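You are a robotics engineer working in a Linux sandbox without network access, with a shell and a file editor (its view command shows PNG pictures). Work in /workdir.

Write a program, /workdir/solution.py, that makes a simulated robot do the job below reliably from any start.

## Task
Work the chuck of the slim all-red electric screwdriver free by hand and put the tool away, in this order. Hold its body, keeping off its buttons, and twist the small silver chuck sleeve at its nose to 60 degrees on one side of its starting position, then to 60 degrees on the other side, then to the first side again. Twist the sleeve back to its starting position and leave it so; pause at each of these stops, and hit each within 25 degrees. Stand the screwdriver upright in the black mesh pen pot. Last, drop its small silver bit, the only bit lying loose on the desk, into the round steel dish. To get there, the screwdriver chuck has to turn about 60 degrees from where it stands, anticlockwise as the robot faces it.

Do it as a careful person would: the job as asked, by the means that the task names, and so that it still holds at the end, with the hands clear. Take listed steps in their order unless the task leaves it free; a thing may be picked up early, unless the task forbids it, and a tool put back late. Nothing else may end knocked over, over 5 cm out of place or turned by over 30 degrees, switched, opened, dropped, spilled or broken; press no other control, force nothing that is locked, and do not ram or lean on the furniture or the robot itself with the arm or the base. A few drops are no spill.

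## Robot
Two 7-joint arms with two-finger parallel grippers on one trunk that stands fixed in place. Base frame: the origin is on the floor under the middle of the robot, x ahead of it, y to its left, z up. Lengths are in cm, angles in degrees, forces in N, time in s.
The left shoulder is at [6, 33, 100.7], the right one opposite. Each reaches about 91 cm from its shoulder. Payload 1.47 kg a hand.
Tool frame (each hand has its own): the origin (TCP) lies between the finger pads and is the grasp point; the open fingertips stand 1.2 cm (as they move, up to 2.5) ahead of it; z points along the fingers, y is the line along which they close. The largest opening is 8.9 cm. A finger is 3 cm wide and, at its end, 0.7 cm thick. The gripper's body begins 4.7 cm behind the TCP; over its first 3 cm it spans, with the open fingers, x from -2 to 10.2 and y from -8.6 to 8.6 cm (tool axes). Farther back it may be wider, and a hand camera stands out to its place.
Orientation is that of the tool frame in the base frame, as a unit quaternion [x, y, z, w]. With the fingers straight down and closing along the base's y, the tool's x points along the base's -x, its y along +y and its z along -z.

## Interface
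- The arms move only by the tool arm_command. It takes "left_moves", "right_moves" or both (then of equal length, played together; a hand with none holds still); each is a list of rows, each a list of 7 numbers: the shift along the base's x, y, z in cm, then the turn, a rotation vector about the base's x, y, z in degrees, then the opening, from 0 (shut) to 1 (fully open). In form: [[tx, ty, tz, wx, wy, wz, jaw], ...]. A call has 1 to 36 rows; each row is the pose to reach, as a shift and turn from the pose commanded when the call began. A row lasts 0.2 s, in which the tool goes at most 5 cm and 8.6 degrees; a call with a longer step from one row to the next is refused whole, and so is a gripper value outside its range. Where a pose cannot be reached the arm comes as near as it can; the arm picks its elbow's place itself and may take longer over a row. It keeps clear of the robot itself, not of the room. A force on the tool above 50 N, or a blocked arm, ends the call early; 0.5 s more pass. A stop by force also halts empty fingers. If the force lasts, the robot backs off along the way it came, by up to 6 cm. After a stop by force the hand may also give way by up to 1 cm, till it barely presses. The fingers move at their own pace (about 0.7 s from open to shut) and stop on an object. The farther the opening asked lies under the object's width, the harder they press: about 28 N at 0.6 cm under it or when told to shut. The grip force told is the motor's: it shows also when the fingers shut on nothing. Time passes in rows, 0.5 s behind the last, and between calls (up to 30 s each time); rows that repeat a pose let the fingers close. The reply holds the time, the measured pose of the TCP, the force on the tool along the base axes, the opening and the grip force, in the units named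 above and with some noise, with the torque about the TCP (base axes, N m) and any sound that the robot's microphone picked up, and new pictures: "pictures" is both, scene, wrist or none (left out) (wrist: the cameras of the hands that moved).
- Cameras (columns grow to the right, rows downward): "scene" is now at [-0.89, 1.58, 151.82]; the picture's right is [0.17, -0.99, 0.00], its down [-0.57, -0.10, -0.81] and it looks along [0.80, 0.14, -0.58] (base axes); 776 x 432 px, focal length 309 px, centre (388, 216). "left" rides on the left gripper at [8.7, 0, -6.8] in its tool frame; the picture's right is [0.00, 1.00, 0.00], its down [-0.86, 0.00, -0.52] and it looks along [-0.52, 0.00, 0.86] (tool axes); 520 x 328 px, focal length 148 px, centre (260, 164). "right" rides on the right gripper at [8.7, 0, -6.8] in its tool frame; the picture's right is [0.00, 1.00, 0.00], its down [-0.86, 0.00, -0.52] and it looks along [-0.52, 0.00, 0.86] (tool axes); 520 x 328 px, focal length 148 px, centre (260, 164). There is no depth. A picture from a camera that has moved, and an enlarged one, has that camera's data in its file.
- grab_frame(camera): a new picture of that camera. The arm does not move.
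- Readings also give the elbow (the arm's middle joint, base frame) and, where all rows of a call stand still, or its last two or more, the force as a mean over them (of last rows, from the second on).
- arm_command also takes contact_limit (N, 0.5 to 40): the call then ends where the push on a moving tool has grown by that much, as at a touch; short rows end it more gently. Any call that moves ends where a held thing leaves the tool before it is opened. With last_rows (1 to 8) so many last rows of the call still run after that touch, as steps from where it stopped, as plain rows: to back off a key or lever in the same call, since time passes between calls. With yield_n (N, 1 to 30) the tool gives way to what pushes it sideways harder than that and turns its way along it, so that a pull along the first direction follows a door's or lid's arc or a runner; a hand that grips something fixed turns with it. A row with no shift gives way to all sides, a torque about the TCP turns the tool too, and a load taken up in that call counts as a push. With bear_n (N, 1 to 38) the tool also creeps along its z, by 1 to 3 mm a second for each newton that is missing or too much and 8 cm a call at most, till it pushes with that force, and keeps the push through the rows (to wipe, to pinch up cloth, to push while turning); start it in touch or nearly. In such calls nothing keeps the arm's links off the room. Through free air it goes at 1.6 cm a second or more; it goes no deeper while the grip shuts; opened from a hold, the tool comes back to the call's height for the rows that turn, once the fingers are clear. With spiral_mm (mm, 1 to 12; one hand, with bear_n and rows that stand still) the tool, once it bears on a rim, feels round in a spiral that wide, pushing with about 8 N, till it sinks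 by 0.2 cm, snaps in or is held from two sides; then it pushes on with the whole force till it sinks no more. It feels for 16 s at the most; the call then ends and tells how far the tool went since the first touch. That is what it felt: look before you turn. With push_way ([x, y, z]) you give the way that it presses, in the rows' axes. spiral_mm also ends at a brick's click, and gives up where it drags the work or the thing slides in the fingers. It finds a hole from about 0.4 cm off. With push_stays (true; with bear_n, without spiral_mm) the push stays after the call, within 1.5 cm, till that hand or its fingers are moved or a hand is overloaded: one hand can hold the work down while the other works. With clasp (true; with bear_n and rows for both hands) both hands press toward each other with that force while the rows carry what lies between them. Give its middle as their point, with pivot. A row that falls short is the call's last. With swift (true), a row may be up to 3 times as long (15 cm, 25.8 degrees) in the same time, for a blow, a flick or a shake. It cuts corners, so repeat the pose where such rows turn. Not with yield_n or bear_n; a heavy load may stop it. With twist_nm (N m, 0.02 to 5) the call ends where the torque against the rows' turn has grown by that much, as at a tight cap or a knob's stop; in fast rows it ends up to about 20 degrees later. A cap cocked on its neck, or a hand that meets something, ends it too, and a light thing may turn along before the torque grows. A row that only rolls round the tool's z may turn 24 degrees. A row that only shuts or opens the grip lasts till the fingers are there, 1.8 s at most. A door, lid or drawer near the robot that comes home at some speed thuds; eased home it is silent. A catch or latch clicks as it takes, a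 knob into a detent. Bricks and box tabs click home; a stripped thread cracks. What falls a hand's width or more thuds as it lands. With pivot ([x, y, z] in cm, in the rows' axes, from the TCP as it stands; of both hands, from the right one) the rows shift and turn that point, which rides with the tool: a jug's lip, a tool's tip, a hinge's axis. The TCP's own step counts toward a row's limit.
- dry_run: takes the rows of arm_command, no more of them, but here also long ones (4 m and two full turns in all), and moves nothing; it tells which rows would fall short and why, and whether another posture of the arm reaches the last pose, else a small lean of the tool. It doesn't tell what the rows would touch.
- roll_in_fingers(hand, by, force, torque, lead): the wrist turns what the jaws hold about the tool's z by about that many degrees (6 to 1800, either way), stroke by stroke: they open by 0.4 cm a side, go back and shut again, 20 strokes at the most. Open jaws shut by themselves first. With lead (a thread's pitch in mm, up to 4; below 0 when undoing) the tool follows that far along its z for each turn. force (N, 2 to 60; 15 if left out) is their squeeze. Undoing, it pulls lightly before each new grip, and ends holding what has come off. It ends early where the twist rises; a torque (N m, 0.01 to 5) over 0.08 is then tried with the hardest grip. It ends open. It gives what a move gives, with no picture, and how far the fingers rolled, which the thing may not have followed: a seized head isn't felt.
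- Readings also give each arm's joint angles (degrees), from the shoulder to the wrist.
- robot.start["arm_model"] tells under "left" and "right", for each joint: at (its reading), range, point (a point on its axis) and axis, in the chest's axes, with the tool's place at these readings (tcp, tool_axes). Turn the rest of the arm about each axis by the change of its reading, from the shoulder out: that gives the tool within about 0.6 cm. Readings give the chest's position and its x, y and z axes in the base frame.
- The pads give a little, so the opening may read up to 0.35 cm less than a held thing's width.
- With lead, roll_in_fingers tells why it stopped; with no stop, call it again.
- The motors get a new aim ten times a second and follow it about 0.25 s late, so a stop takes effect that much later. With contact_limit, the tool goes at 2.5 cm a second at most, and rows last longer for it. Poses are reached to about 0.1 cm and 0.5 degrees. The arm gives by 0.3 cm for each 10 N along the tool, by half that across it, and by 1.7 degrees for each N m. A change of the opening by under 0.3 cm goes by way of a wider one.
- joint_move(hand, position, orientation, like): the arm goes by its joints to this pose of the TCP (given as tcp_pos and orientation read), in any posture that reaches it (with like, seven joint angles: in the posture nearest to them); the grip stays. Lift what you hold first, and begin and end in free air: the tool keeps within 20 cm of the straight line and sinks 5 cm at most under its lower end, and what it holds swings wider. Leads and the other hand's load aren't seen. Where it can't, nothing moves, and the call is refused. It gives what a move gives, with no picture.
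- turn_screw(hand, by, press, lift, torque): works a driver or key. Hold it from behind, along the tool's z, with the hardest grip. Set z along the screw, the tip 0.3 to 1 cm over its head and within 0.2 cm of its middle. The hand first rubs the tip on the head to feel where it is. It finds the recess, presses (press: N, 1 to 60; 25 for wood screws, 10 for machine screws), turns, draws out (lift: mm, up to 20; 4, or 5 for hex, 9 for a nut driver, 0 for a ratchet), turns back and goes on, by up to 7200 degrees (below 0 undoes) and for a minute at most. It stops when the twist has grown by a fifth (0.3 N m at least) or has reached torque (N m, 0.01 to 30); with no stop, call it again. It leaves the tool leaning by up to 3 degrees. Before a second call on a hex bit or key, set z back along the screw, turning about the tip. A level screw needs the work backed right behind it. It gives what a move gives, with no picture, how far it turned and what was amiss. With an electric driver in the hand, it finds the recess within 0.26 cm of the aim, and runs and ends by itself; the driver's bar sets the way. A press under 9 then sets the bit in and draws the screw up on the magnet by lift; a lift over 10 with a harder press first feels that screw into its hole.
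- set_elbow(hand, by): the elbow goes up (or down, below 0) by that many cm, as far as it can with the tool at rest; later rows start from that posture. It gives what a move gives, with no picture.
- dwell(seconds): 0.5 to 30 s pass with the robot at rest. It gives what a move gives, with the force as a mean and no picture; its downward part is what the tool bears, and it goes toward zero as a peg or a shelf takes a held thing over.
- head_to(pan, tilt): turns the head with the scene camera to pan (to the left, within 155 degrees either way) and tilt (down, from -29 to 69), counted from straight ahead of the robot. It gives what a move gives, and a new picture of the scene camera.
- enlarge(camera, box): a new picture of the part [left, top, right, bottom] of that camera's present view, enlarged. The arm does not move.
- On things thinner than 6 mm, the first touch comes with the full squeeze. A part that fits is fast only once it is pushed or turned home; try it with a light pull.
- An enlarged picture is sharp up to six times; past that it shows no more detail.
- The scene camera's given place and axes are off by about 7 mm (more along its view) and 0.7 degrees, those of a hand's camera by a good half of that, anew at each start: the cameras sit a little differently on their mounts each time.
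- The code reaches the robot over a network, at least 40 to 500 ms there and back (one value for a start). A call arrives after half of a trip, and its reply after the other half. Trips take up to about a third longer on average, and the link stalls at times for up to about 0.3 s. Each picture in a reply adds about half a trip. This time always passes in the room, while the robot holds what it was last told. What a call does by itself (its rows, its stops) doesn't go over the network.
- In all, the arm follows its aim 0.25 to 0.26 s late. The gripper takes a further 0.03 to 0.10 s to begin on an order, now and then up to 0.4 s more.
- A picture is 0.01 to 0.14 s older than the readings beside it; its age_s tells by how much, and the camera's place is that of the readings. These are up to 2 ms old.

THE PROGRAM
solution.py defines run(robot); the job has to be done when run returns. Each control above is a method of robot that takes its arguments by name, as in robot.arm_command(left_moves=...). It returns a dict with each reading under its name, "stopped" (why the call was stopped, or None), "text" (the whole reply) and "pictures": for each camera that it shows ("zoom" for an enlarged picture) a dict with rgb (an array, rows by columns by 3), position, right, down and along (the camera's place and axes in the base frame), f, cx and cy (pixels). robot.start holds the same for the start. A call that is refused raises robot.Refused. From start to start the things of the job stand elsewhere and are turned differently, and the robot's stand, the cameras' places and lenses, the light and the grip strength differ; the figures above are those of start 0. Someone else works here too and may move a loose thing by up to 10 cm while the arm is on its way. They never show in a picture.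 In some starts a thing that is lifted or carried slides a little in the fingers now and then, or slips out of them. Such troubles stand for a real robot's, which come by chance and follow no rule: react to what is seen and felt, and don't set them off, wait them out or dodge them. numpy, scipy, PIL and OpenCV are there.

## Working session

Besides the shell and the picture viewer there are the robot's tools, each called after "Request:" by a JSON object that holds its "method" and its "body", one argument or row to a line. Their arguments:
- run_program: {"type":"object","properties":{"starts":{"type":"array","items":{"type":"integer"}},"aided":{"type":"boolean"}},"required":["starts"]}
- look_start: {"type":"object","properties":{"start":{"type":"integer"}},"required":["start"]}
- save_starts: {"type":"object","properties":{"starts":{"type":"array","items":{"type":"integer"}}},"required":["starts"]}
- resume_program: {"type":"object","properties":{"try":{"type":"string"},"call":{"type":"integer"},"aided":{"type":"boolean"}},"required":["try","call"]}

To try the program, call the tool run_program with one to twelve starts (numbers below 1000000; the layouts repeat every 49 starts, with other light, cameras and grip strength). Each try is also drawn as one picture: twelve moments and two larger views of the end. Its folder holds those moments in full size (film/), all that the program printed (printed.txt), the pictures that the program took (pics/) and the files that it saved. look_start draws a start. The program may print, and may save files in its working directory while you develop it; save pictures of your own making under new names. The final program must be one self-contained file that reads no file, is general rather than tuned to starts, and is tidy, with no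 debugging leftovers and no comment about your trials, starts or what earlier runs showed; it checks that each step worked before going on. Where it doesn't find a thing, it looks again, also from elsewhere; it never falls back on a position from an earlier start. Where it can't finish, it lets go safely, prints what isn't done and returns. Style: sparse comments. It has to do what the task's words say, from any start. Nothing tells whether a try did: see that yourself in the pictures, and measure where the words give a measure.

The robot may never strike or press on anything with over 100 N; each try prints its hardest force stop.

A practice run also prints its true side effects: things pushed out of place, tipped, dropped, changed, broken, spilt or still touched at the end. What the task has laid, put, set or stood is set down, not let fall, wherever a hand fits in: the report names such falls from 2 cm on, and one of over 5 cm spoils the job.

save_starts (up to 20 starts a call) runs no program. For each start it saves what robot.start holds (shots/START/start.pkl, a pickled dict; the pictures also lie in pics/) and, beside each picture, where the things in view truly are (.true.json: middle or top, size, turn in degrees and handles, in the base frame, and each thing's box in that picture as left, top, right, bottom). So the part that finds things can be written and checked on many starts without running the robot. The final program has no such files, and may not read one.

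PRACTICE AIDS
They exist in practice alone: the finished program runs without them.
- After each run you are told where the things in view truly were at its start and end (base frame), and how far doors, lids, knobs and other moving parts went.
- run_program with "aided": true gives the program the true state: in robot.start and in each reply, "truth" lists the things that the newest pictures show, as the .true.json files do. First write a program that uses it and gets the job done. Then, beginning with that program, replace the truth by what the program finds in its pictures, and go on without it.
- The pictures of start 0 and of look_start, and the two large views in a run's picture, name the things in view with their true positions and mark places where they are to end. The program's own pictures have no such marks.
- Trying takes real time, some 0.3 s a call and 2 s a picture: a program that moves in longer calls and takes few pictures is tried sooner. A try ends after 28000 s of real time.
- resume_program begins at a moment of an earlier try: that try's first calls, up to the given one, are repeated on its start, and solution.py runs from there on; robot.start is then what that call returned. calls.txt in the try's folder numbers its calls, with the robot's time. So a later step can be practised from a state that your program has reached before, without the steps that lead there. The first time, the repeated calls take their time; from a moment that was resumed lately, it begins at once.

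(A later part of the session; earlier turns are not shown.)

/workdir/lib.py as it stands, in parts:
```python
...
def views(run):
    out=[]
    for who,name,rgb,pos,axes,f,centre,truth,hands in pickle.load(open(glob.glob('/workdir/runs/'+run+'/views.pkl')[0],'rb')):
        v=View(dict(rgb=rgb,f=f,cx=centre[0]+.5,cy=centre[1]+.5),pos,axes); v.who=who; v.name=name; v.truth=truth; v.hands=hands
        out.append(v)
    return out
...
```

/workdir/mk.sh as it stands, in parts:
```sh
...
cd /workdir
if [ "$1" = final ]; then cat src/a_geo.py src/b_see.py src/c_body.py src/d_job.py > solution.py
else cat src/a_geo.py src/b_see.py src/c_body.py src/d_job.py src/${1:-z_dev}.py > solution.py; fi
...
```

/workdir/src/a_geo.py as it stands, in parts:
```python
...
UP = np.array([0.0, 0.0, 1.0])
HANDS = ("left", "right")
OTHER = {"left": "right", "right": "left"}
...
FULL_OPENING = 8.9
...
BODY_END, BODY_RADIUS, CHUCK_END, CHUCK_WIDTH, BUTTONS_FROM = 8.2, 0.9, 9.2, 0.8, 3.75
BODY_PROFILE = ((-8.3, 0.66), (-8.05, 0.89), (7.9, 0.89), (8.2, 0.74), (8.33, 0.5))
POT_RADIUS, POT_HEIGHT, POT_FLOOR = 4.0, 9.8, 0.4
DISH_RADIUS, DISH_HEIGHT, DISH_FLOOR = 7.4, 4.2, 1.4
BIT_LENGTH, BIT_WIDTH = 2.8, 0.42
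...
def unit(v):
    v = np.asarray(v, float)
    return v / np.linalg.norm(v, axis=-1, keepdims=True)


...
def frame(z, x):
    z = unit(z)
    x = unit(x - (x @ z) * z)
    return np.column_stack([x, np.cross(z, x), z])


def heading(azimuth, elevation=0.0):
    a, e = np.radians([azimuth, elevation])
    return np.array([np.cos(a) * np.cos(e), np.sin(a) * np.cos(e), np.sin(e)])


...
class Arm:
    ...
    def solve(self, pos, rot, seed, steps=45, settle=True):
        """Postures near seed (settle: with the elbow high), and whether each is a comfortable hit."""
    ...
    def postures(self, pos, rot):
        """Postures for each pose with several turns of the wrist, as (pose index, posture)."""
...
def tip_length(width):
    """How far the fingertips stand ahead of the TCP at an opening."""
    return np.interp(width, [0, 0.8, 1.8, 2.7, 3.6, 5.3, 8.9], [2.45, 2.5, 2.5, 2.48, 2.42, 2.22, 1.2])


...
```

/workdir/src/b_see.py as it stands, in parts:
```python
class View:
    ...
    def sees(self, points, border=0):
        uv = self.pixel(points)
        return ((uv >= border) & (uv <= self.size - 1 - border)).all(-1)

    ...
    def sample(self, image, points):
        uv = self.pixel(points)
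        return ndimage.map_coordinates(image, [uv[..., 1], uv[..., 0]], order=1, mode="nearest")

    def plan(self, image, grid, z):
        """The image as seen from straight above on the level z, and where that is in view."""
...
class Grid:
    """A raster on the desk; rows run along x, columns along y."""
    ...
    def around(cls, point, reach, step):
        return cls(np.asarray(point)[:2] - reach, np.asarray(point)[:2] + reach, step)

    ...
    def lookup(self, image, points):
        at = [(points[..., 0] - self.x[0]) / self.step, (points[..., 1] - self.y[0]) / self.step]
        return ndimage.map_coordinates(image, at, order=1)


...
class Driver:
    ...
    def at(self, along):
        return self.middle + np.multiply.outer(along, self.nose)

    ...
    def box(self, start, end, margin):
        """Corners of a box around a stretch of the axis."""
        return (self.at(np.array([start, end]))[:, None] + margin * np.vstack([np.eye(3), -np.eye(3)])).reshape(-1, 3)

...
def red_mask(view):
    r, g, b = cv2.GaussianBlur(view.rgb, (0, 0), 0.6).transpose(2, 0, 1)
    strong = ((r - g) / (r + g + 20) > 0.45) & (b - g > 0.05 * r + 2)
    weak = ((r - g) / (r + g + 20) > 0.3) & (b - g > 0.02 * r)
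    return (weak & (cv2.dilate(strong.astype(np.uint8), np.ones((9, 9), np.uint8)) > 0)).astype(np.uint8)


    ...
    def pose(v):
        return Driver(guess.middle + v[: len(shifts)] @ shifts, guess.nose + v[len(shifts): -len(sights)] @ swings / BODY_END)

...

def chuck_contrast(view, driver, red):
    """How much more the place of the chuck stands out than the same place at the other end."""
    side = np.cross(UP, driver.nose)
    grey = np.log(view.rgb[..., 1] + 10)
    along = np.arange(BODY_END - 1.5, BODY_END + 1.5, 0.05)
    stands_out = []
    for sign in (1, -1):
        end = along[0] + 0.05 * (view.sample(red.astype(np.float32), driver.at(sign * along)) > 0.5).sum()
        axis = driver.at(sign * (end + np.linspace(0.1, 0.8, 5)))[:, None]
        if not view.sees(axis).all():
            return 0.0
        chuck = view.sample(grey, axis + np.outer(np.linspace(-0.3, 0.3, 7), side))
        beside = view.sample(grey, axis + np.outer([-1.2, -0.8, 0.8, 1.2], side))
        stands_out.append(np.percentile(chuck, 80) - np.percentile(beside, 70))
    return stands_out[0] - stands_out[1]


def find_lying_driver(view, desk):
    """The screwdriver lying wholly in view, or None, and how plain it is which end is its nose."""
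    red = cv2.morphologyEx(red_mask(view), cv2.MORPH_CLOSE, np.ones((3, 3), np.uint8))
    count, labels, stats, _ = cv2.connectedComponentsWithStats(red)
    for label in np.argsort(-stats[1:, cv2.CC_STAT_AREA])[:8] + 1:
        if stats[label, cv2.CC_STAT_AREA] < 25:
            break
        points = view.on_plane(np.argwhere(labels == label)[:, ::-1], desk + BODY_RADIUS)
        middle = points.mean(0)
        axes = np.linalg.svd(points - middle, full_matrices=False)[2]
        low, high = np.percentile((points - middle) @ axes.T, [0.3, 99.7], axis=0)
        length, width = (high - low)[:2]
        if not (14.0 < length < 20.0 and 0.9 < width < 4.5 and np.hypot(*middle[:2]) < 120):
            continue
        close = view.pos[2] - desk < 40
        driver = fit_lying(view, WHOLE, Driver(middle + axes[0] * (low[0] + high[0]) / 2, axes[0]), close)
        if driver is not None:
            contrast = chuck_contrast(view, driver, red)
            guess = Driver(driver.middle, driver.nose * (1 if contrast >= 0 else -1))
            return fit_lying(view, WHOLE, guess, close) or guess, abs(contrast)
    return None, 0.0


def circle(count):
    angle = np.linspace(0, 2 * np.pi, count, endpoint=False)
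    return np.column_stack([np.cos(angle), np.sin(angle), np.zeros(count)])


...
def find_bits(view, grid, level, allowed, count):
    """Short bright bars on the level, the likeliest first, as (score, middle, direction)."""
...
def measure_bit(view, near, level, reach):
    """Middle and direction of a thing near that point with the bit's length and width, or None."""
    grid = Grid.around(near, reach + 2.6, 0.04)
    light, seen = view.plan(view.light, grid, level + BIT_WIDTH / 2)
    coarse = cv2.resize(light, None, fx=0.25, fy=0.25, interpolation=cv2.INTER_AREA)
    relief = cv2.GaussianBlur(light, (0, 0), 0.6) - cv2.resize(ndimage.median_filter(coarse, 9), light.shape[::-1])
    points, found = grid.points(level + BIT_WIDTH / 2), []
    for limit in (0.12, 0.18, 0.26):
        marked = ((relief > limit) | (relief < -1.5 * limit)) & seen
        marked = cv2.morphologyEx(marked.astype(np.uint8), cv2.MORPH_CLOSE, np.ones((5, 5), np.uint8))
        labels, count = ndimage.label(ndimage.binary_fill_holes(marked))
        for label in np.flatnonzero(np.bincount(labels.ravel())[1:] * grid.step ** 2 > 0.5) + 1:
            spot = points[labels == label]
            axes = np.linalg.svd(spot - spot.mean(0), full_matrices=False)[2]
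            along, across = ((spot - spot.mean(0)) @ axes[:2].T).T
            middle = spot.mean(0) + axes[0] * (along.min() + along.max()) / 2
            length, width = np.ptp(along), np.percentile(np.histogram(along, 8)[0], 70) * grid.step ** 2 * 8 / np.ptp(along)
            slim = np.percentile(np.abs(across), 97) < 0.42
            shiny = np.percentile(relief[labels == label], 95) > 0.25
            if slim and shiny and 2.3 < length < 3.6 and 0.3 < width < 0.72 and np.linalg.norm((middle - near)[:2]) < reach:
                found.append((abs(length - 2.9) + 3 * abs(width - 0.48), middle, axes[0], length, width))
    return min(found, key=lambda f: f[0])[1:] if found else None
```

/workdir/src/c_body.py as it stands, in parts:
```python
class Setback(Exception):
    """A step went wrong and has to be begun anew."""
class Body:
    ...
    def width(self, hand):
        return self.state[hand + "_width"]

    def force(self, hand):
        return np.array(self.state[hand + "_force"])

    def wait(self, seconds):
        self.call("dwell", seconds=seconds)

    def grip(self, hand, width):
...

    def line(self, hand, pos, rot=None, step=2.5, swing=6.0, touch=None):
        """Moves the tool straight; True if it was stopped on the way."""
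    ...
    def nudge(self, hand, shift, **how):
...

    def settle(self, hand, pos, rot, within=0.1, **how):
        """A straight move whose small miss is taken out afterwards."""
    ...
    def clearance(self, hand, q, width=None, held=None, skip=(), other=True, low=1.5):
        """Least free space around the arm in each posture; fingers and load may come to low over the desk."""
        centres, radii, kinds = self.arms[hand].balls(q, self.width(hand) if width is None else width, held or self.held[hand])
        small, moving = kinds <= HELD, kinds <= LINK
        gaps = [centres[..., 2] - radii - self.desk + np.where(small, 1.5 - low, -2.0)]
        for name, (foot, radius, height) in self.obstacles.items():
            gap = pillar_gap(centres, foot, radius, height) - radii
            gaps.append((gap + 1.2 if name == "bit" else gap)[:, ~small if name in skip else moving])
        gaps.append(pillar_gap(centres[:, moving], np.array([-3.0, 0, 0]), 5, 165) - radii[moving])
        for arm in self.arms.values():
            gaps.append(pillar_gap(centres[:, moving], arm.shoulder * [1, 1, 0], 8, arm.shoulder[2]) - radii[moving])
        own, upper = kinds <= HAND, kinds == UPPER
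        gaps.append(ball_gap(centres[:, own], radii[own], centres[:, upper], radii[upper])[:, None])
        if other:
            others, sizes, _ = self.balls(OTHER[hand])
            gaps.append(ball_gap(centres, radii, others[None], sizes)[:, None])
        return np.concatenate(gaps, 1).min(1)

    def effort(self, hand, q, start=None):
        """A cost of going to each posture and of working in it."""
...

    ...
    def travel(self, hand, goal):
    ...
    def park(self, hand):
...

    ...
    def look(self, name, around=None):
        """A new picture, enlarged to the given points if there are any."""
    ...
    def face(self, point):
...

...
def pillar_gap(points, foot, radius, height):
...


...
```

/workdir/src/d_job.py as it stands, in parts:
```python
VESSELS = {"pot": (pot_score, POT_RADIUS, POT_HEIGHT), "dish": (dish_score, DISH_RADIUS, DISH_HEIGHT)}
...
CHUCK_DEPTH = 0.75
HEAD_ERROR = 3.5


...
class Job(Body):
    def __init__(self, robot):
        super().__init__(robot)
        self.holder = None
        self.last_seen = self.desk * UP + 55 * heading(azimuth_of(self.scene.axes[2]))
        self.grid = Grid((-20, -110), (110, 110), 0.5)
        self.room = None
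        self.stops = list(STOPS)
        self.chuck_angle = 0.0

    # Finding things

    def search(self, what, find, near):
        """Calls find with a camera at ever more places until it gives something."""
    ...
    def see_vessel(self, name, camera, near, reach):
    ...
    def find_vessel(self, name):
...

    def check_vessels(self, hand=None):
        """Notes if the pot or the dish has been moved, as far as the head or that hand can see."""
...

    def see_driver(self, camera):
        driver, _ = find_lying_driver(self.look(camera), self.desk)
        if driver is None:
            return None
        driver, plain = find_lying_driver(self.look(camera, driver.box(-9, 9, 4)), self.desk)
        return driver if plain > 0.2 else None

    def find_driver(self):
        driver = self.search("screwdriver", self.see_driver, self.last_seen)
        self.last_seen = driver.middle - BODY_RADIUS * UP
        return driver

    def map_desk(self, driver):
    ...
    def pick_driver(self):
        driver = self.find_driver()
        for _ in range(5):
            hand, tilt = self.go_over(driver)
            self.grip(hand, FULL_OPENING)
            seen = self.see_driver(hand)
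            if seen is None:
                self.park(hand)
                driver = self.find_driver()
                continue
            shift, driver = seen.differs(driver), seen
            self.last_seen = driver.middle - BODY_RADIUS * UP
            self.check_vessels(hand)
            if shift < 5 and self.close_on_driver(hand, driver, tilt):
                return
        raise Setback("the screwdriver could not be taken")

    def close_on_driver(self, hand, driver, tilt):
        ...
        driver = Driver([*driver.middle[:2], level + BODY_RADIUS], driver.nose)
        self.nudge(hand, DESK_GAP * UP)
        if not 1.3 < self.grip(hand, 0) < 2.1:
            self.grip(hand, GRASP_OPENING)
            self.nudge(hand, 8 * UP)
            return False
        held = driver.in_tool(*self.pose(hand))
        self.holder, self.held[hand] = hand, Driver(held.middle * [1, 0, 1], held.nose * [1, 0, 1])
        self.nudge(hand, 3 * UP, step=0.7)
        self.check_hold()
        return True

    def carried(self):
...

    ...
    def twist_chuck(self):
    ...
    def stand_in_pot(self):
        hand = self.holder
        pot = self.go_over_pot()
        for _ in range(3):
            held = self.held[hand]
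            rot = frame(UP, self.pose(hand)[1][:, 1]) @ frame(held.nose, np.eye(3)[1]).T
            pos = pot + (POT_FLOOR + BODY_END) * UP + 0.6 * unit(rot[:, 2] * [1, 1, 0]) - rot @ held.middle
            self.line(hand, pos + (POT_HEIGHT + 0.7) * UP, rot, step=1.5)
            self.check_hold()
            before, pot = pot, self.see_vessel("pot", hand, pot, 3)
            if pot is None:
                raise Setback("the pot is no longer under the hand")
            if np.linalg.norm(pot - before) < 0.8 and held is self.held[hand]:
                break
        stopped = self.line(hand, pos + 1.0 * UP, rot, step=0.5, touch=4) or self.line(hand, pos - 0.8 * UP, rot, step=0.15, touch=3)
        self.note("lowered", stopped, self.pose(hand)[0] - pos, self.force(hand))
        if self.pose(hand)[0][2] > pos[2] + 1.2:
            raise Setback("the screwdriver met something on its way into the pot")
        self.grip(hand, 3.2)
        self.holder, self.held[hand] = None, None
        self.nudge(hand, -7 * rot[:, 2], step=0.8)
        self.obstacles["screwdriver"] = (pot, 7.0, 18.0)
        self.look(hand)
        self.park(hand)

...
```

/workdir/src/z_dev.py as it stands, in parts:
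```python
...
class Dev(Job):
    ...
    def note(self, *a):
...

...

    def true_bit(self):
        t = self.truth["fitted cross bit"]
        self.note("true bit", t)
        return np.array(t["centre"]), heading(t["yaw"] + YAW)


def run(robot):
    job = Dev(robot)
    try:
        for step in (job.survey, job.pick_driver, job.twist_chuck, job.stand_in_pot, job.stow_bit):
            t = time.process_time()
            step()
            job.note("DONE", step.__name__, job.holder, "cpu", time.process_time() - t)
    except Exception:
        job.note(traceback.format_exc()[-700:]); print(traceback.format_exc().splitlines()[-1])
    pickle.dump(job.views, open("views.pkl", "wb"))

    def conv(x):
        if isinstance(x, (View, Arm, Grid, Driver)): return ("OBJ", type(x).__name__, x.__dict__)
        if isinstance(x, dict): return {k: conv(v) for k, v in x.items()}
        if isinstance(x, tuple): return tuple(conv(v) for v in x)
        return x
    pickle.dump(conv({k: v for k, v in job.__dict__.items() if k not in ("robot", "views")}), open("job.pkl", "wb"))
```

View /workdir/v/a.png

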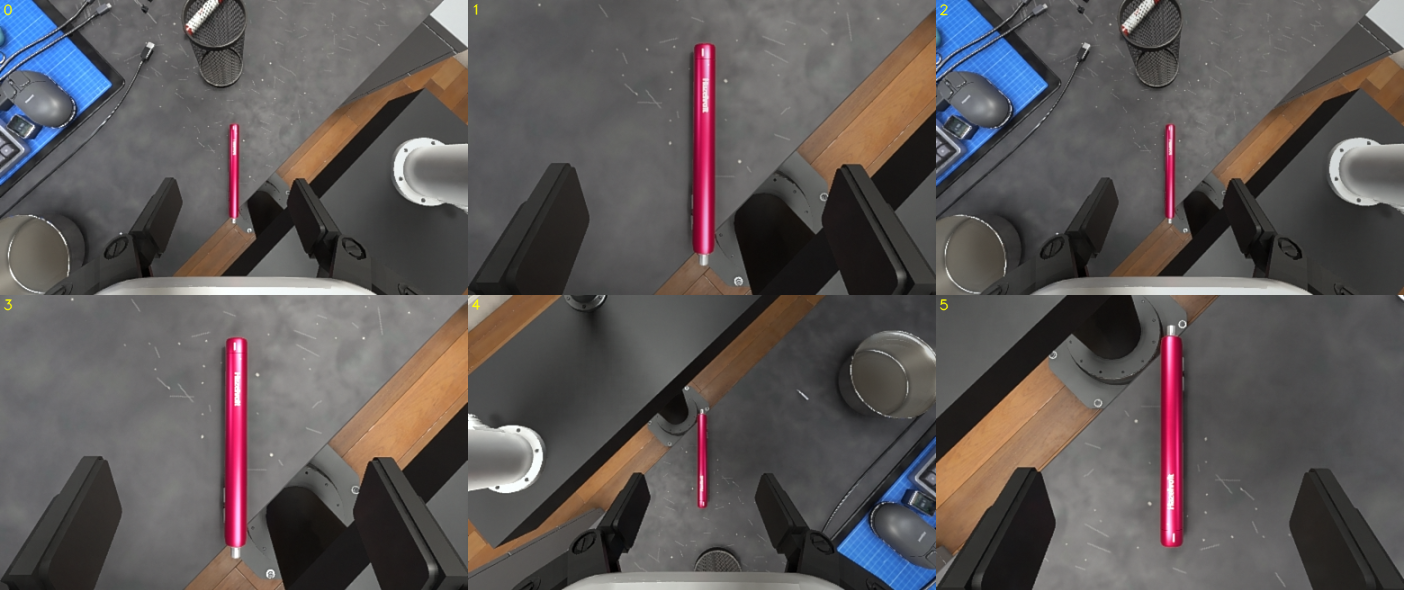

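```bash
cd /workdir && python3 - <<'EOF'
def edit(path):
    global s, cur
    if cur: open(cur,'w').write(s)
    cur=path
    if path: s=open(path).read()
def sub(a,b,new):
    global s
    i=s.index(a); j=s.index(b,i) if b else len(s); s=s[:i]+new+s[j:]
def rep(a,b):
    global s
    assert a in s, a
    s=s.replace(a,b)
cur=None
edit('src/a_geo.py')
rep("(7.9, 0.89), (8.2, 0.74), (8.33, 0.5))","(7.8, 0.89), (8.1, 0.75), (8.25, 0.5))")
edit('src/b_see.py')
sub('def chuck_contrast','def find_lying_driver','''def chuck_contrast(view, driver, red):
    """How much more the place of the chuck stands out than the same place at the other end."""
    side = np.cross(UP, driver.nose)
    blue = np.log(view.rgb[..., 2] + 10)
    along = np.arange(BODY_END - 1.0, BODY_END + 1.0, 0.05)
    stands_out = []
    for sign in (1, -1):
        end = along[view.sample(red.astype(np.float32), driver.at(sign * along)) > 0.5].max(initial=along[0])
        axis = driver.at(sign * (end + np.linspace(0.25, 0.8, 5)))[:, None]
        if not view.sees(axis).all():
            return 0.0
        chuck = view.sample(blue, axis + np.outer(np.linspace(-0.3, 0.3, 7), side))
        beside = view.sample(blue, axis + np.outer([-1.1, -0.75, 0.75, 1.1], side))
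        stands_out.append(np.percentile(chuck, 70) - np.percentile(beside, 60))
    return stands_out[0] - stands_out[1]


''')
rep('''def find_lying_driver(view, desk):''','''def find_lying_driver(view, desk, last_nose=np.zeros(3)):''')
rep("contrast = chuck_contrast(view, driver, red)","contrast = chuck_contrast(view, driver, red) + 0.25 * (driver.nose @ last_nose)")
rep("middle, axes[0], length, width))","middle, axes[0]))")
edit('src/c_body.py')
rep('''            gap = pillar_gap(centres, foot, radius, height) - radii
            gaps.append((gap + 1.2 if name == "bit" else gap)[:, ~small if name in skip else moving])
''','''            gaps.append((pillar_gap(centres, foot, radius, height) - radii)[:, moving & ~small if name in skip else moving])
''')
edit('src/d_job.py')
rep("        self.chuck_angle = 0.0\n","        self.chuck_angle = 0.0\n        self.last_nose = np.zeros(3)\n        self.bit_place = None\n")
rep('''        driver, plain = find_lying_driver(self.look(camera, driver.box(-9, 9, 4)), self.desk)
        return driver if plain > 0.2 else None
''','''        driver, plain = find_lying_driver(self.look(camera, driver.box(-9, 9, 4)), self.desk, self.last_nose)
        if plain < 0.2:
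            return None
        self.last_seen, self.last_nose = driver.middle - BODY_RADIUS * UP, driver.nose
        return driver
''')
rep('''        driver = self.search("screwdriver", self.see_driver, self.last_seen)
        self.last_seen = driver.middle - BODY_RADIUS * UP
        return driver
''','''        return self.search("screwdriver", self.see_driver, self.last_seen)
''')
rep('''            self.last_seen = driver.middle - BODY_RADIUS * UP
            self.check_vessels(hand)''','''            self.check_vessels(hand)''')
rep("        self.nudge(hand, 3 * UP, step=0.7)\n","        self.last_nose = np.zeros(3)\n        self.nudge(hand, 3 * UP, step=0.7)\n")
rep("+ 0.6 * unit(rot[:, 2] * [1, 1, 0]) - rot @ held.middle","+ 1.2 * unit(rot[:, 2] * [1, 1, 0]) - rot @ held.middle")
sub("        self.grip(hand, 3.2)\n        self.holder",None,'''        self.grip(hand, 2.6)
        self.holder, self.held[hand] = None, None
        self.nudge(hand, 2 * UP - 7 * rot[:, 2], step=0.8)
        self.last_seen = pot
        if not self.stands_in_pot(hand):
            raise Setback("the screwdriver doesn't stand in the pot")
        self.park(hand)

    def stands_in_pot(self, camera):
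        """Whether red shows just above the pot's rim and again higher up."""
        pot = self.obstacles["pot"][0]
        view = self.look(camera, np.vstack([pot + 8 * circle(8) + z * UP for z in (5, 19)]))
        red = red_mask(view).astype(np.float32)
        for height, radius in ((POT_HEIGHT + 1, 3.6), (POT_HEIGHT + 4.5, 6.0)):
            disc = pot + height * UP + np.multiply.outer(np.linspace(0, radius, 12), circle(48))
            if (view.sample(red, disc) * view.sees(disc)).sum() < 3:
                return False
        self.obstacles["screwdriver"] = (pot, 7.0, CHUCK_END + BODY_END + POT_FLOOR)
        return True

    def work_screwdriver(self):
        while "screwdriver" not in self.obstacles:
            if self.holder is None:
                self.pick_driver()
            elif self.stops:
                self.twist_chuck()
            else:
                self.stand_in_pot()

    # The bit

    def see_bit(self, camera, reaches=(16, 70)):
        """The bit lying on the desk, as its middle and direction, or None."""
        near = self.last_seen if self.bit_place is None else self.bit_place
        by_bare_desk = ndimage.distance_transform_edt(self.room < 2) * self.grid.step < 7
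        for reach in reaches:
            grid = Grid.around(near, reach, 0.1 if reach < 30 else 0.16)
            view = self.look(camera, near + 1.2 * reach * circle(8) if reach < 30 else None)
            points = grid.points(self.desk)
            allowed = self.grid.lookup(by_bare_desk.astype(np.float32), points) > 0.5
            for name in VESSELS:
                allowed &= pillar_gap(points, *self.obstacles[name]) > -0.5
            for score, point, _ in find_bits(view, grid, self.desk, allowed, 6):
                found = score > 0.06 and measure_bit(self.look(camera, point + 5 * circle(8)), point, self.desk, 1.5)
                if found:
                    self.bit_place = found[0]
                    return found
        return None

    def dish_poses(self):
        """Poses with the fingers down, over the dish's floor."""
        dish = self.obstacles["dish"][0]
        spots = np.vstack([dish, dish + 2.5 * unit(-dish * [1, 1, 0])]) + (DISH_HEIGHT + 5.5) * UP
        return [(spot, frame(-UP, heading(a))) for spot in spots for a in range(0, 360, 30)]

    def go_over_bit(self, point, way):
        """Brings a hand over the bit that reaches the dish as well; which one."""
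        rots = np.array([frame(-UP, sign * way) for sign in (1, -1)])
        pos = np.tile([*point[:2], self.desk + tip_length(BIT_OPENING)], (2, 1))
        plans = []
        for hand, arm in self.arms.items():
            index, low = arm.postures(pos, rots)
            if len(low):
                high, good = arm.solve(pos[index] + 10 * UP, rots[index], low, steps=25, settle=False)
                room = self.clearance(hand, low, BIT_OPENING, other=False, low=-1.5)
                to_dish = len(arm.postures(*zip(*self.dish_poses()))[1])
                cost = self.effort(hand, low) + 2 * np.clip(1.5 - room, 0, None) + (0 if to_dish else 20)
                plans += [(c, hand, q) for c, q in zip(cost[good], high[good])]
        for _, hand, q in sorted(plans, key=lambda plan: plan[0]):
            self.park(OTHER[hand])
            if self.travel(hand, q):
                return hand
        raise Setback("the bit is out of reach")

    def pick_bit(self):
        """Takes the bit; the hand that holds it."""
        self.check_vessels()
        bit = self.search("bit", self.see_bit, self.last_seen if self.bit_place is None else self.bit_place)
        for _ in range(4):
            hand = self.go_over_bit(*bit)
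            self.grip(hand, FULL_OPENING)
            before, bit = bit, self.see_bit(hand, (14,))
            if bit is None:
                break
            self.check_vessels(hand)
            if np.linalg.norm(bit[0] - before[0]) > 4 or abs(bit[1] @ before[1]) < 0.9:
                continue
            point, way = bit
            rot = frame(-UP, way * np.sign(way @ self.pose(hand)[1][:, 0]))
            tips = np.array([*point[:2], self.desk + tip_length(BIT_OPENING)])
            self.grip(hand, BIT_OPENING)
            self.settle(hand, tips + 2.2 * UP, rot, within=0.15, step=1.5)
            if measure_bit(self.look(hand, point + 3.5 * circle(8)), point, self.desk, 0.6) is None:
                self.nudge(hand, 8 * UP)
                continue
            self.line(hand, tips + 0.6 * UP, rot, step=0.5, touch=4)
            touched = self.line(hand, tips - 0.8 * UP, rot, step=0.15, touch=3)
            if touched and self.pose(hand)[0][2] < tips[2] + 0.3:
                # The pads end a little short of the fingertips, so these have to rest on the desk.
                self.nudge(hand, -0.22 * UP)
                self.note("bit grasp", self.pose(hand)[0] - tips, self.force(hand))
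                if self.holds_bit(hand, self.grip(hand, 0)):
                    self.nudge(hand, 7 * UP, step=1.5)
                    if self.holds_bit(hand):
                        return hand
            self.grip(hand, BIT_OPENING)
            self.nudge(hand, 8 * UP)
        raise Setback("the bit could not be taken")

    def holds_bit(self, hand, width=None):
        return 0.2 < (self.width(hand) if width is None else width) < 0.7

    def stow_bit(self):
        hand = next((h for h in HANDS if self.jaw[h] == 0 and self.holds_bit(h)), None) or self.pick_bit()
        for _ in range(4):
            if self.reach(hand, self.dish_poses(), costs=np.repeat([0, 2], 12)) is None:
                raise Setback("the dish is out of reach")
            dish = self.see_vessel("dish", hand, self.obstacles["dish"][0], 13)
            if not self.holds_bit(hand):
                raise Setback("the bit slipped out")
            if dish is None:
                self.find_vessel("dish")
            elif np.linalg.norm((dish - self.pose(hand)[0])[:2]) < 3.2:
                break
        else:
            raise Setback("the dish doesn't show under the hand")
        floor = np.array([*self.pose(hand)[0][:2], self.desk + DISH_FLOOR + tip_length(BIT_WIDTH)])
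        touched = self.line(hand, floor + 0.8 * UP, step=0.5, touch=4) or self.line(hand, floor - 0.6 * UP, step=0.15, touch=3)
        self.note("dish touch", touched, self.pose(hand)[0] - floor, self.width(hand))
        if not self.holds_bit(hand) or not touched or self.pose(hand)[0][2] > floor[2] + 0.7:
            raise Setback("the bit didn't reach the dish's floor")
        self.nudge(hand, 0.15 * UP)
        self.grip(hand, 2.2)
        self.nudge(hand, 8 * UP, step=1.5)
        self.look(hand, floor - 2.5 * UP + 5 * circle(8))
        self.park(hand)

    # Setbacks

    def recover(self):
        """Draws the hands back from the work; what is still held stays held."""
        self.wait(1.0)
        if self.holder and self.width(self.holder) < 1.2:
            self.last_seen = self.carried().middle * [1, 1, 0] + self.desk * UP
            self.look(self.holder), self.look("scene")
            self.held[self.holder], self.holder = None, None
        for hand in HANDS:
            if hand != self.holder and not (self.jaw[hand] == 0 and self.holds_bit(hand) and not self.stops):
                pos, rot = self.pose(hand)
                if self.width(hand) < 3:
                    self.grip(hand, 3.0)
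                if pos[2] < self.desk + 26:
                    self.nudge(hand, 3 * UP - 6 * rot[:, 2], step=1.0)
                self.park(hand)

    def attempt(self, step, tries):
        for _ in range(tries):
            try:
                step()
                return True
            except Setback as setback:
                self.note("SETBACK", setback)
                print(f"Setback: {setback}.")
                self.recover()
        return False
''')
rep("HEAD_ERROR = 3.5\n","BIT_OPENING = 1.8\nHEAD_ERROR = 3.5\n")
edit('src/z_dev.py')
sub("    def true_bit","\n\ndef run",'''    def see_bit(self, camera, *a):
        b = super().see_bit(camera, *a); t = self.truth.get("fitted cross bit")
        self.note("see_bit", camera, None if b is None else b[0] - (t["centre"] if t else 0))
        return b

    def pick_driver(self):
        super().pick_driver(); self.note("picked", self.holder)
''')
rep('''(job.survey, job.pick_driver, job.twist_chuck, job.stand_in_pot, job.stow_bit):''','''(job.survey, job.work_screwdriver, job.stow_bit):''')
rep('''            step()
''','''            if not job.attempt(step, 3): break
''')
rep('''    pickle.dump(job.views''','''    try:
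        job.face(job.last_seen); job.look("scene")
        job.note("END", *[(k[:9], job.truth[k]["centre"], job.truth[k].get("tilt")) for k in ("red electric screwdriver", "pen pot", "fitted cross bit", "steel parts dish")])
    except Exception: pass
    robot.head_to(pan=150, tilt=-20)
    pickle.dump(job.views''')
edit(None)
EOF
./mk.sh; python3 t_b2.py | head -12 | sed 's/\[[^]]*\]//g' | cut -c1-90 | tr '\n' ';'; python3 - <<'EOF'
exec(open('/workdir/lib.py').read())
for run in ('014_start13','014_start47','014_start4'):
  print([ '%.2f'%(c*np.sign(d.nose@heading(v.truth['red electric screwdriver']['yaw']))) for v in views(run) if v.who[-1]=='see_driver' for d,c in [find_lying_driver(v,75)] if d is not None])
EOF
```

```text
1396 solution.py
start12/ head  1.05 1.00 | tile  1.34 1.00 | tile  1.31 1.00;start13/ head  1.05 1.00 | tile  0.00 1.00 | tile  1.30 1.00;start47/ head  1.39 1.00 | tile  0.00 -1.00 | tile  1.33 1.00;start1/l head  0.68 1.00 | tile  0.00 1.00 | tile  0.81 1.00;start19/ head  0.59 1.00 | tile  0.00 1.00 | tile  1.12 1.00;start20/ head  0.95 1.00 | tile  0.95 1.00;start21/ head  1.13 1.00 | tile  0.98 1.00 | tile  1.03 1.00;start27/ head  0.68 1.00 | tile  0.83 1.00 | tile  0.72 1.00;start30/ head  0.97 1.00 | tile  0.86 1.00 | tile  0.84 1.00;start33/ head  1.06 1.00 | tile  1.20 1.00 | tile  1.20 1.00;start5/l head  0.88 1.00 | tile  1.01 1.00 | tile  0.83 1.00;start9/l head  1.14 1.00 | tile  1.09 1.00 | tile  1.14 1.00;['1.21', '1.35', '1.08', '1.31', '0.83', '0.77', '1.09', '1.28', '0.85', '0.78', '0.89', '0.97', '0.84', '0.81', '1.08', '1.31', '0.79', '0.73', '1.10', '1.30']
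['1.37', '1.20', '1.14', '1.22', '0.70', '0.62']
['0.57', '1.02', '0.81', '1.02', '0.03', '0.84']
```

Request:
{"method": "run_program", "body": {
  "starts": [4,13,21,27,33,19],
  "aided": true
}}

```text
start 4: the program ran to its end; ended at 180 s after 145 calls; force stops 0; side effects: none; picture: runs/017_start4/film.png
truly, at the start (base frame, cm): red electric screwdriver middle [52.7, 5.7, 75.9], turned 120.0 degrees; pen pot top [59.9, -29.0, 75.4], turned -80.0 degrees; dish top [58.1, 45.6, 76.4], turned 0.0 degrees; pen pot middle [59.9, -29.0, 79.9], turned -80.0 degrees; steel parts dish middle [58.1, 45.6, 77.1], turned 0.0 degrees
truly, at the end (base frame, cm): red electric screwdriver middle [60.3, -29.9, 83.6], turned 97.0 degrees; pen pot top [59.9, -29.0, 75.4], turned -80.0 degrees; fitted cross bit middle [58.1, 44.4, 76.6], turned -60.0 degrees; dish top [58.1, 45.6, 76.4], turned 0.0 degrees; steel parts dish middle [58.1, 45.6, 77.1], turned 0.0 degrees
truly, parts that move: screwdriver chuck turns from 0 (shut) to 360 (open) degrees: 0 at the start, -59.8 to 60.3 on the way, 0.4 at the end; keyboard second shift key slides from 0 (shut) to 3 (open) mm: -0 at the start, -0 to -0 on the way, -0 at the end; keyboard enter key slides from 0 (shut) to 3 (open) mm: -0 at the start, -0 to -0 on the way, -0 at the end; keyboard backspace key slides from 0 (shut) to 3 (open) mm: -0 at the start, -0 to -0 on the way, -0 at the end; keyboard space key slides from 0 (shut) to 3 (open) mm: -0 at the start, -0 to -0 on the way, -0 at the end; keyboard right arrow key slides from 0 (shut) to 3 (open) mm: -0 at the start, -0 to -0 on the way, -0 at the end; keyboard down arrow key slides from 0 (shut) to 3 (open) mm: -0 at the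 start, -0 to -0 on the way, -0 at the end; keyboard left arrow key slides from 0 (shut) to 3 (open) mm: -0 at the start, -0 to -0 on the way, -0 at the end

start 13: the program ran to its end; ended at 252 s after 155 calls; force stops 0; side effects: none; picture: runs/017_start13/film.png
truly, at the start (base frame, cm): red electric screwdriver middle [31.8, -7.4, 75.9], turned 135.0 degrees; pen pot top [47.5, -19.4, 75.4], turned -55.0 degrees; fitted cross bit middle [36.6, 15.0, 75.2], turned -90.0 degrees; dish top [44.2, 25.1, 76.4], turned 16.0 degrees; pen pot middle [47.5, -19.4, 79.9], turned -55.0 degrees; black adapter plug middle [59.5, -10.6, 75.4], turned -160.0 degrees; marker pen middle [57.5, -26.0, 75.9], turned -84.0 degrees; steel parts dish middle [44.2, 25.1, 77.1], turned 16.0 degrees; free grey cable end middle [72.7, -10.5, 75.3], turned 172.0 degrees; mouse menu button middle [67.5, 7.2, 78.7], slid to -0.0 (shut 0.0, open 0.1); black wireless mouse middle [64.9, 8.2, 77.2], turned -86.0 degrees; keyboard right arrow key middle [61.4, 17.8, 77.1], slid to -0.0 (shut 0.0, open 0.3); keyboard down arrow key middle [61.4, 19.7, 77.1], slid to -0.0 (shut 0.0, open 0.3); keyboard left arrow key middle [61.4, 21.6, 77.1], slid to -0.0 (shut 0.0, open 0.3); keyboard second control key middle [61.4, 23.6, 77.1], slid to -0.0 (shut 0.0, open 0.3); mouse main button middle [67.4, 9.6, 78.7], slid to -0.0 (shut 0.0, open 0.1)
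truly, at the end (base frame, cm): red electric screwdriver middle [48.3, -19.9, 83.6], turned 108.0 degrees; pen pot top [47.5, -19.2, 75.4], turned -56.0 degrees; fitted cross bit middle [44.2, 25.3, 76.6], turned -60.0 degrees; dish top [44.2, 25.1, 76.4], turned 16.0 degrees; drive adapter cable middle [55.7, 38.3, 75.5]; keyboard control key middle [61.6, 46.2, 77.1], slid to -0.0 (shut 0.0, open 0.3)
truly, parts that move: mouse menu button slides from 0 (shut) to 1 (open) mm: -0 at the start, -0 to -0 on the way, -0 at the end; keyboard right arrow key slides from 0 (shut) to 3 (open) mm: -0 at the start, -0 to -0 on the way, -0 at the end; keyboard down arrow key slides from 0 (shut) to 3 (open) mm: -0 at the start, -0 to -0 on the way, -0 at the end; keyboard left arrow key slides from 0 (shut) to 3 (open) mm: -0 at the start, -0 to -0 on the way, -0 at the end; keyboard second control key slides from 0 (shut) to 3 (open) mm: -0 at the start, -0 to -0 on the way, -0 at the end; mouse main button slides from 0 (shut) to 1 (open) mm: -0 at the start, -0 to -0 on the way, -0 at the end; mouse wheel turns from 0 (shut) to 360 (open) degrees: 0 at the start, 0 to 0 on the way, 0 at the end; keyboard control key slides from 0 (shut) to 3 (open) mm: -0 at the start, -0 to -0 on the way, -0 at the end

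start 21: the program ran to its end; ended at 178 s after 142 calls; force stops 0; side effects: none; picture: runs/017_start21/film.png
truly, at the start (base frame, cm): red electric screwdriver middle [59.7, 15.9, 75.9], turned -160.0 degrees; pen pot top [60.4, -15.5, 75.4], turned -157.0 degrees; dish top [60.4, 49.9, 76.4], turned 167.0 degrees; pen pot middle [60.4, -15.5, 79.9], turned -157.0 degrees; black adapter plug middle [79.5, -5.6, 75.4], turned -160.0 degrees; marker pen middle [77.5, -21.0, 75.9], turned -84.0 degrees
truly, at the end (base frame, cm): red electric screwdriver middle [61.9, -15.8, 83.6], turned -31.0 degrees; pen pot top [60.4, -15.5, 75.4], turned -156.0 degrees; fitted cross bit middle [61.6, 50.3, 76.6], turned -60.0 degrees; dish top [60.4, 49.9, 76.4], turned 167.0 degrees; steel parts dish middle [60.4, 49.9, 77.1], turned 167.0 degrees
truly, parts that move: screwdriver chuck turns from 0 (shut) to 360 (open) degrees: 0 at the start, -59.8 to 59.8 on the way, 0.1 at the end; screwdriver tighten button slides from 0 (shut) to 1 (open) mm: -0 at the start, -0 to -0 on the way, -0 at the end; screwdriver loosen button slides from 0 (shut) to 1 (open) mm: -0 at the start, -0 to -0 on the way, -0 at the end; keyboard space key slides from 0 (shut) to 3 (open) mm: -0 at the start, -0 to -0 on the way, -0 at the end; keyboard alt key slides from 0 (shut) to 3 (open) mm: -0 at the start, -0 to -0 on the way, -0 at the end; keyboard sys key slides from 0 (shut) to 3 (open) mm: -0 at the start, -0 to -0 on the way, -0 at the end; keyboard second shift key slides from 0 (shut) to 3 (open) mm: -0 at the start, -0 to -0 on the way, -0 at the end; keyboard enter key slides from 0 (shut) to 3 (open) mm: -0 at the start, -0 to -0 on the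 way, -0 at the end

start 27: the program ran to its end; ended at 31 s after 31 calls; force stops 0; side effects: none; picture: runs/017_start27/film.png
truly, at the start (base frame, cm): red electric screwdriver middle [56.7, 1.4, 75.9], turned -158.0 degrees; pen pot top [52.6, -8.8, 75.4], turned 73.0 degrees; dish top [57.5, 24.8, 76.4], turned 97.0 degrees; pen pot middle [52.6, -8.8, 79.9], turned 73.0 degrees; steel parts dish middle [57.5, 24.8, 77.1], turned 97.0 degrees
truly, at the end (base frame, cm): red electric screwdriver middle [56.7, 1.4, 75.9], turned -158.0 degrees; screwdriver chuck middle [48.6, -1.8, 75.9], turned to 0.0 degrees (shut 0.0, open 360.0); pen pot top [52.6, -8.8, 75.4], turned 73.0 degrees; fitted cross bit middle [56.6, 15.0, 75.2], turned -90.0 degrees; dish top [57.5, 24.8, 76.4], turned 97.0 degrees
truly, parts that move: screwdriver chuck turns from 0 (shut) to 360 (open) degrees: 0 at the start, 0 to 0 on the way, 0 at the end
Setback: the screwdriver is out of reach.
Setback: the screwdriver is out of reach.
Setback: the screwdriver is out of reach.

start 33: the program ran to its end; ended at 265 s after 234 calls; force stops 0; side effects: none; picture: runs/017_start33/film.png
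truly, at the start (base frame, cm): red electric screwdriver middle [55.6, 17.7, 75.9], turned 172.0 degrees; pen pot top [67.4, -3.2, 75.4], turned -74.0 degrees; dish top [63.6, 48.5, 76.4], turned 73.0 degrees; steel parts dish middle [63.6, 48.5, 77.1], turned 73.0 degrees; drive adapter cable middle [75.7, 43.3, 75.5]; pen pot middle [67.4, -3.2, 79.9], turned -74.0 degrees; keyboard space key middle [81.5, 39.3, 77.1], slid to -0.0 (shut 0.0, open 0.3); keyboard alt key middle [81.6, 46.4, 77.1], slid to -0.0 (shut 0.0, open 0.3); keyboard sys key middle [81.6, 48.8, 77.1], slid to -0.0 (shut 0.0, open 0.3); keyboard control key middle [81.6, 51.2, 77.1], slid to -0.0 (shut 0.0, open 0.3)
truly, at the end (base frame, cm): red electric screwdriver middle [67.9, -4.3, 83.6], turned 75.0 degrees; pen pot top [67.4, -3.2, 75.4], turned -74.0 degrees; dish top [63.6, 48.5, 76.4], turned 73.0 degrees
truly, parts that move: keyboard space key slides from 0 (shut) to 3 (open) mm: -0 at the start, -0 to -0 on the way, -0 at the end; keyboard alt key slides from 0 (shut) to 3 (open) mm: -0 at the start, -0 to -0 on the way, -0 at the end; keyboard sys key slides from 0 (shut) to 3 (open) mm: -0 at the start, -0 to -0 on the way, -0 at the end; keyboard control key slides from 0 (shut) to 3 (open) mm: -0 at the start, -0 to -0 on the way, -0 at the end; keyboard second alt key slides from 0 (shut) to 3 (open) mm: -0 at the start, -0 to -0 on the way, -0 at the end; keyboard fn key slides from 0 (shut) to 3 (open) mm: -0 at the start, -0 to -0 on the way, -0 at the end; keyboard v key slides from 0 (shut) to 3 (open) mm: -0 at the start, -0 to -0 on the way, -0 at the end; keyboard b key slides from 0 (shut) to 3 (open) mm: -0 at the start, -0 to -0 on the way, -0 at the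 end
Setback: the bit could not be taken.
Setback: the left arm was stopped: stopped (left hand): the held thing left the tool; the commanded pose is now the measured one.
Setback: the bit could not be taken.

start 19: the program ran to its end; ended at 188 s after 143 calls; force stops 0; side effects: none; picture: runs/017_start19/film.png
truly, at the start (base frame, cm): red electric screwdriver middle [72.3, 12.6, 75.9], turned 118.0 degrees; pen pot top [67.7, -2.2, 75.4], turned 23.0 degrees; dish top [66.1, 37.5, 76.4], turned -84.0 degrees; pen pot middle [67.7, -2.2, 79.9], turned 23.0 degrees; steel parts dish middle [66.1, 37.5, 77.1], turned -84.0 degrees
truly, at the end (base frame, cm): red electric screwdriver middle [67.7, -3.7, 83.6], turned -111.0 degrees; fitted cross bit middle [66.1, 37.3, 76.6], turned -60.0 degrees; dish top [66.1, 37.5, 76.4], turned -84.0 degrees
truly, parts that move: screwdriver chuck turns from 0 (shut) to 360 (open) degrees: 0 at the start, -60.3 to 60.1 on the way, -0.2 at the end; keyboard second alt key slides from 0 (shut) to 3 (open) mm: -0 at the start, -0 to -0 on the way, -0 at the end; keyboard fn key slides from 0 (shut) to 3 (open) mm: -0 at the start, -0 to -0 on the way, -0 at the end; keyboard space key slides from 0 (shut) to 3 (open) mm: -0 at the start, -0 to -0 on the way, -0 at the end; keyboard second control key slides from 0 (shut) to 3 (open) mm: -0 at the start, -0 to -0 on the way, -0 at the end; keyboard left arrow key slides from 0 (shut) to 3 (open) mm: -0 at the start, -0 to -0 on the way, -0 at the end; keyboard down arrow key slides from 0 (shut) to 3 (open) mm: -0 at the start, -0 to -0 on the way, -0 at the end; keyboard comma key slides from 0 (shut) to 3 (open) mm: -0 at the start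, -0 to -0 on the way, -0 at the end
```

```bash
cd /workdir && cat > sm.sh <<'EOF'
#!/bin/bash
# summary of the newest batch
cd /workdir; n=${1:-$(ls runs | tail -1 | cut -c1-3)}
for d in runs/${n}_*; do echo "== $d"; grep -hE "STOPPED|SETBACK|HOLD|Error|END|lowered|${2:-zzzz}" $d/log.txt | cut -c1-${3:-190}; grep -h rolled $d/log.txt | awk '{printf "%s ",$6} END {print ""}'; done
EOF
chmod +x sm.sh; ./sm.sh "" "bit grasp|see_chuck"
```

```text
== runs/017_start13
52 t=79 see_chuck mid [ 0.   -0.   -0.08] nose [ 0. -0. -0.] chuck [ 0.01 -0.04 -0.08]
89 t=151 lowered True [-0.01  0.07 -0.06] [-0.2  0.5 -0.2]
123 t=198 bit grasp [-0.04 -0.03  0.01] [-1.6  1.3  5.5]
140 t=222 bit grasp [0.01 0.03 0.01] [-1.1  1.   5.1]
154 t=247 END ('red elect', [48.3, -19.9, 83.6], 90) ('pen pot', [47.5, -19.2, 79.9], 0) ('fitted cr', [44.2, 25.3, 76.6], 90) ('steel par', [44.2, 25.1, 77.1], 0)
59.7 -59.7 59.5 0.3 
== runs/017_start19
48 t=60 see_chuck mid [ 0.05  0.05 -0.1 ] nose [-0.01 -0.   -0.01] chuck [ 0.   -0.04 -0.14]
78 t=112 HOLD MOVED 0.54 {'middle': array([0.37, 0.01, 2.83]), 'nose': array([-0.86, -0.01, -0.52])}
86 t=123 lowered True [0.01 0.06 0.2 ] [-0.8  0.4  0.3]
123 t=162 bit grasp [-0.03 -0.03  0.03] [-1.1 -0.9  3.5]
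138 t=184 END ('red elect', [67.7, -3.7, 83.6], 90) ('pen pot', [67.7, -2.2, 79.9], 0) ('fitted cr', [66.1, 37.3, 76.6], 90) ('steel par', [66.1, 37.5, 77.1], 0)
60.1 -60.3 59.9 -0.2 
== runs/017_start21
52 t=59 see_chuck mid [-0.24 -0.02  0.13] nose [ 0.04 -0.   -0.  ] chuck [ 0.08 -0.03  0.12]
89 t=117 lowered True [ 0.08 -0.02  0.15] [-0.5  0.3  0.9]
124 t=153 bit grasp [0.06 0.05 0.04] [-2.3 -0.1  4.5]
138 t=174 END ('red elect', [61.9, -15.8, 83.6], 90) ('pen pot', [60.4, -15.5, 79.9], 0) ('fitted cr', [61.6, 50.3, 76.6], 90) ('steel par', [60.4, 49.9, 77.1], 0)
59.6 -59.8 59.7 0.0 
== runs/017_start27
15 t=10 SETBACK the screwdriver is out of reach
20 t=18 SETBACK the screwdriver is out of reach
25 t=22 SETBACK the screwdriver is out of reach
30 t=28 END ('red elect', [56.7, 1.4, 75.9], 0) ('pen pot', [52.6, -8.8, 79.9], 0) ('fitted cr', [56.6, 15.0, 75.2], 90) ('steel par', [57.5, 24.8, 77.1], 0)

== runs/017_start33
51 t=60 see_chuck mid [ 0.06  0.15 -0.05] nose [ 0.   -0.01 -0.  ] chuck [ 0.01  0.02 -0.07]
90 t=116 lowered True [-0.06 -0.03  0.15] [ 1.5 -0.4 -0.3]
124 t=146 SETBACK the bit could not be taken
154 t=178 bit grasp [-0.05 -0.11  0.02] [-1.9  0.6  3.6]
157 t=184 STOPPED joint_move stopped (left hand): the held thing left the tool; the commanded pose is now the measured one
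157 t=184 SETBACK the left arm was stopped: stopped (left hand): the held thing left the tool; the commanded pose is now the measured one
222 t=248 SETBACK the bit could not be taken
229 t=262 END ('red elect', [67.9, -4.3, 83.6], 90) ('pen pot', [67.4, -3.2, 79.9], 0) ('fitted cr', [62.2, 53.1, 76.6], 90) ('steel par', [63.6, 48.5, 77.1], 0)
59.7 -60.4 60.0 0.3 
== runs/017_start4
47 t=56 see_chuck mid [ 0.11  0.03 -0.03] nose [-0.  0. -0.] chuck [ 0.07  0.13 -0.06]
86 t=117 lowered True [-0.02 -0.01 -0.15] [-0.7  0.6  1.8]
122 t=156 bit grasp [-0.   -0.04  0.02] [-0.8  0.6  3.9]
136 t=176 END ('red elect', [60.3, -29.9, 83.6], 90) ('pen pot', [59.9, -29.0, 79.9], 0) ('fitted cr', [58.1, 44.4, 76.6], 90) ('steel par', [58.1, 45.6, 77.1], 0)
60.3 -59.8 60.1 0.3 
```

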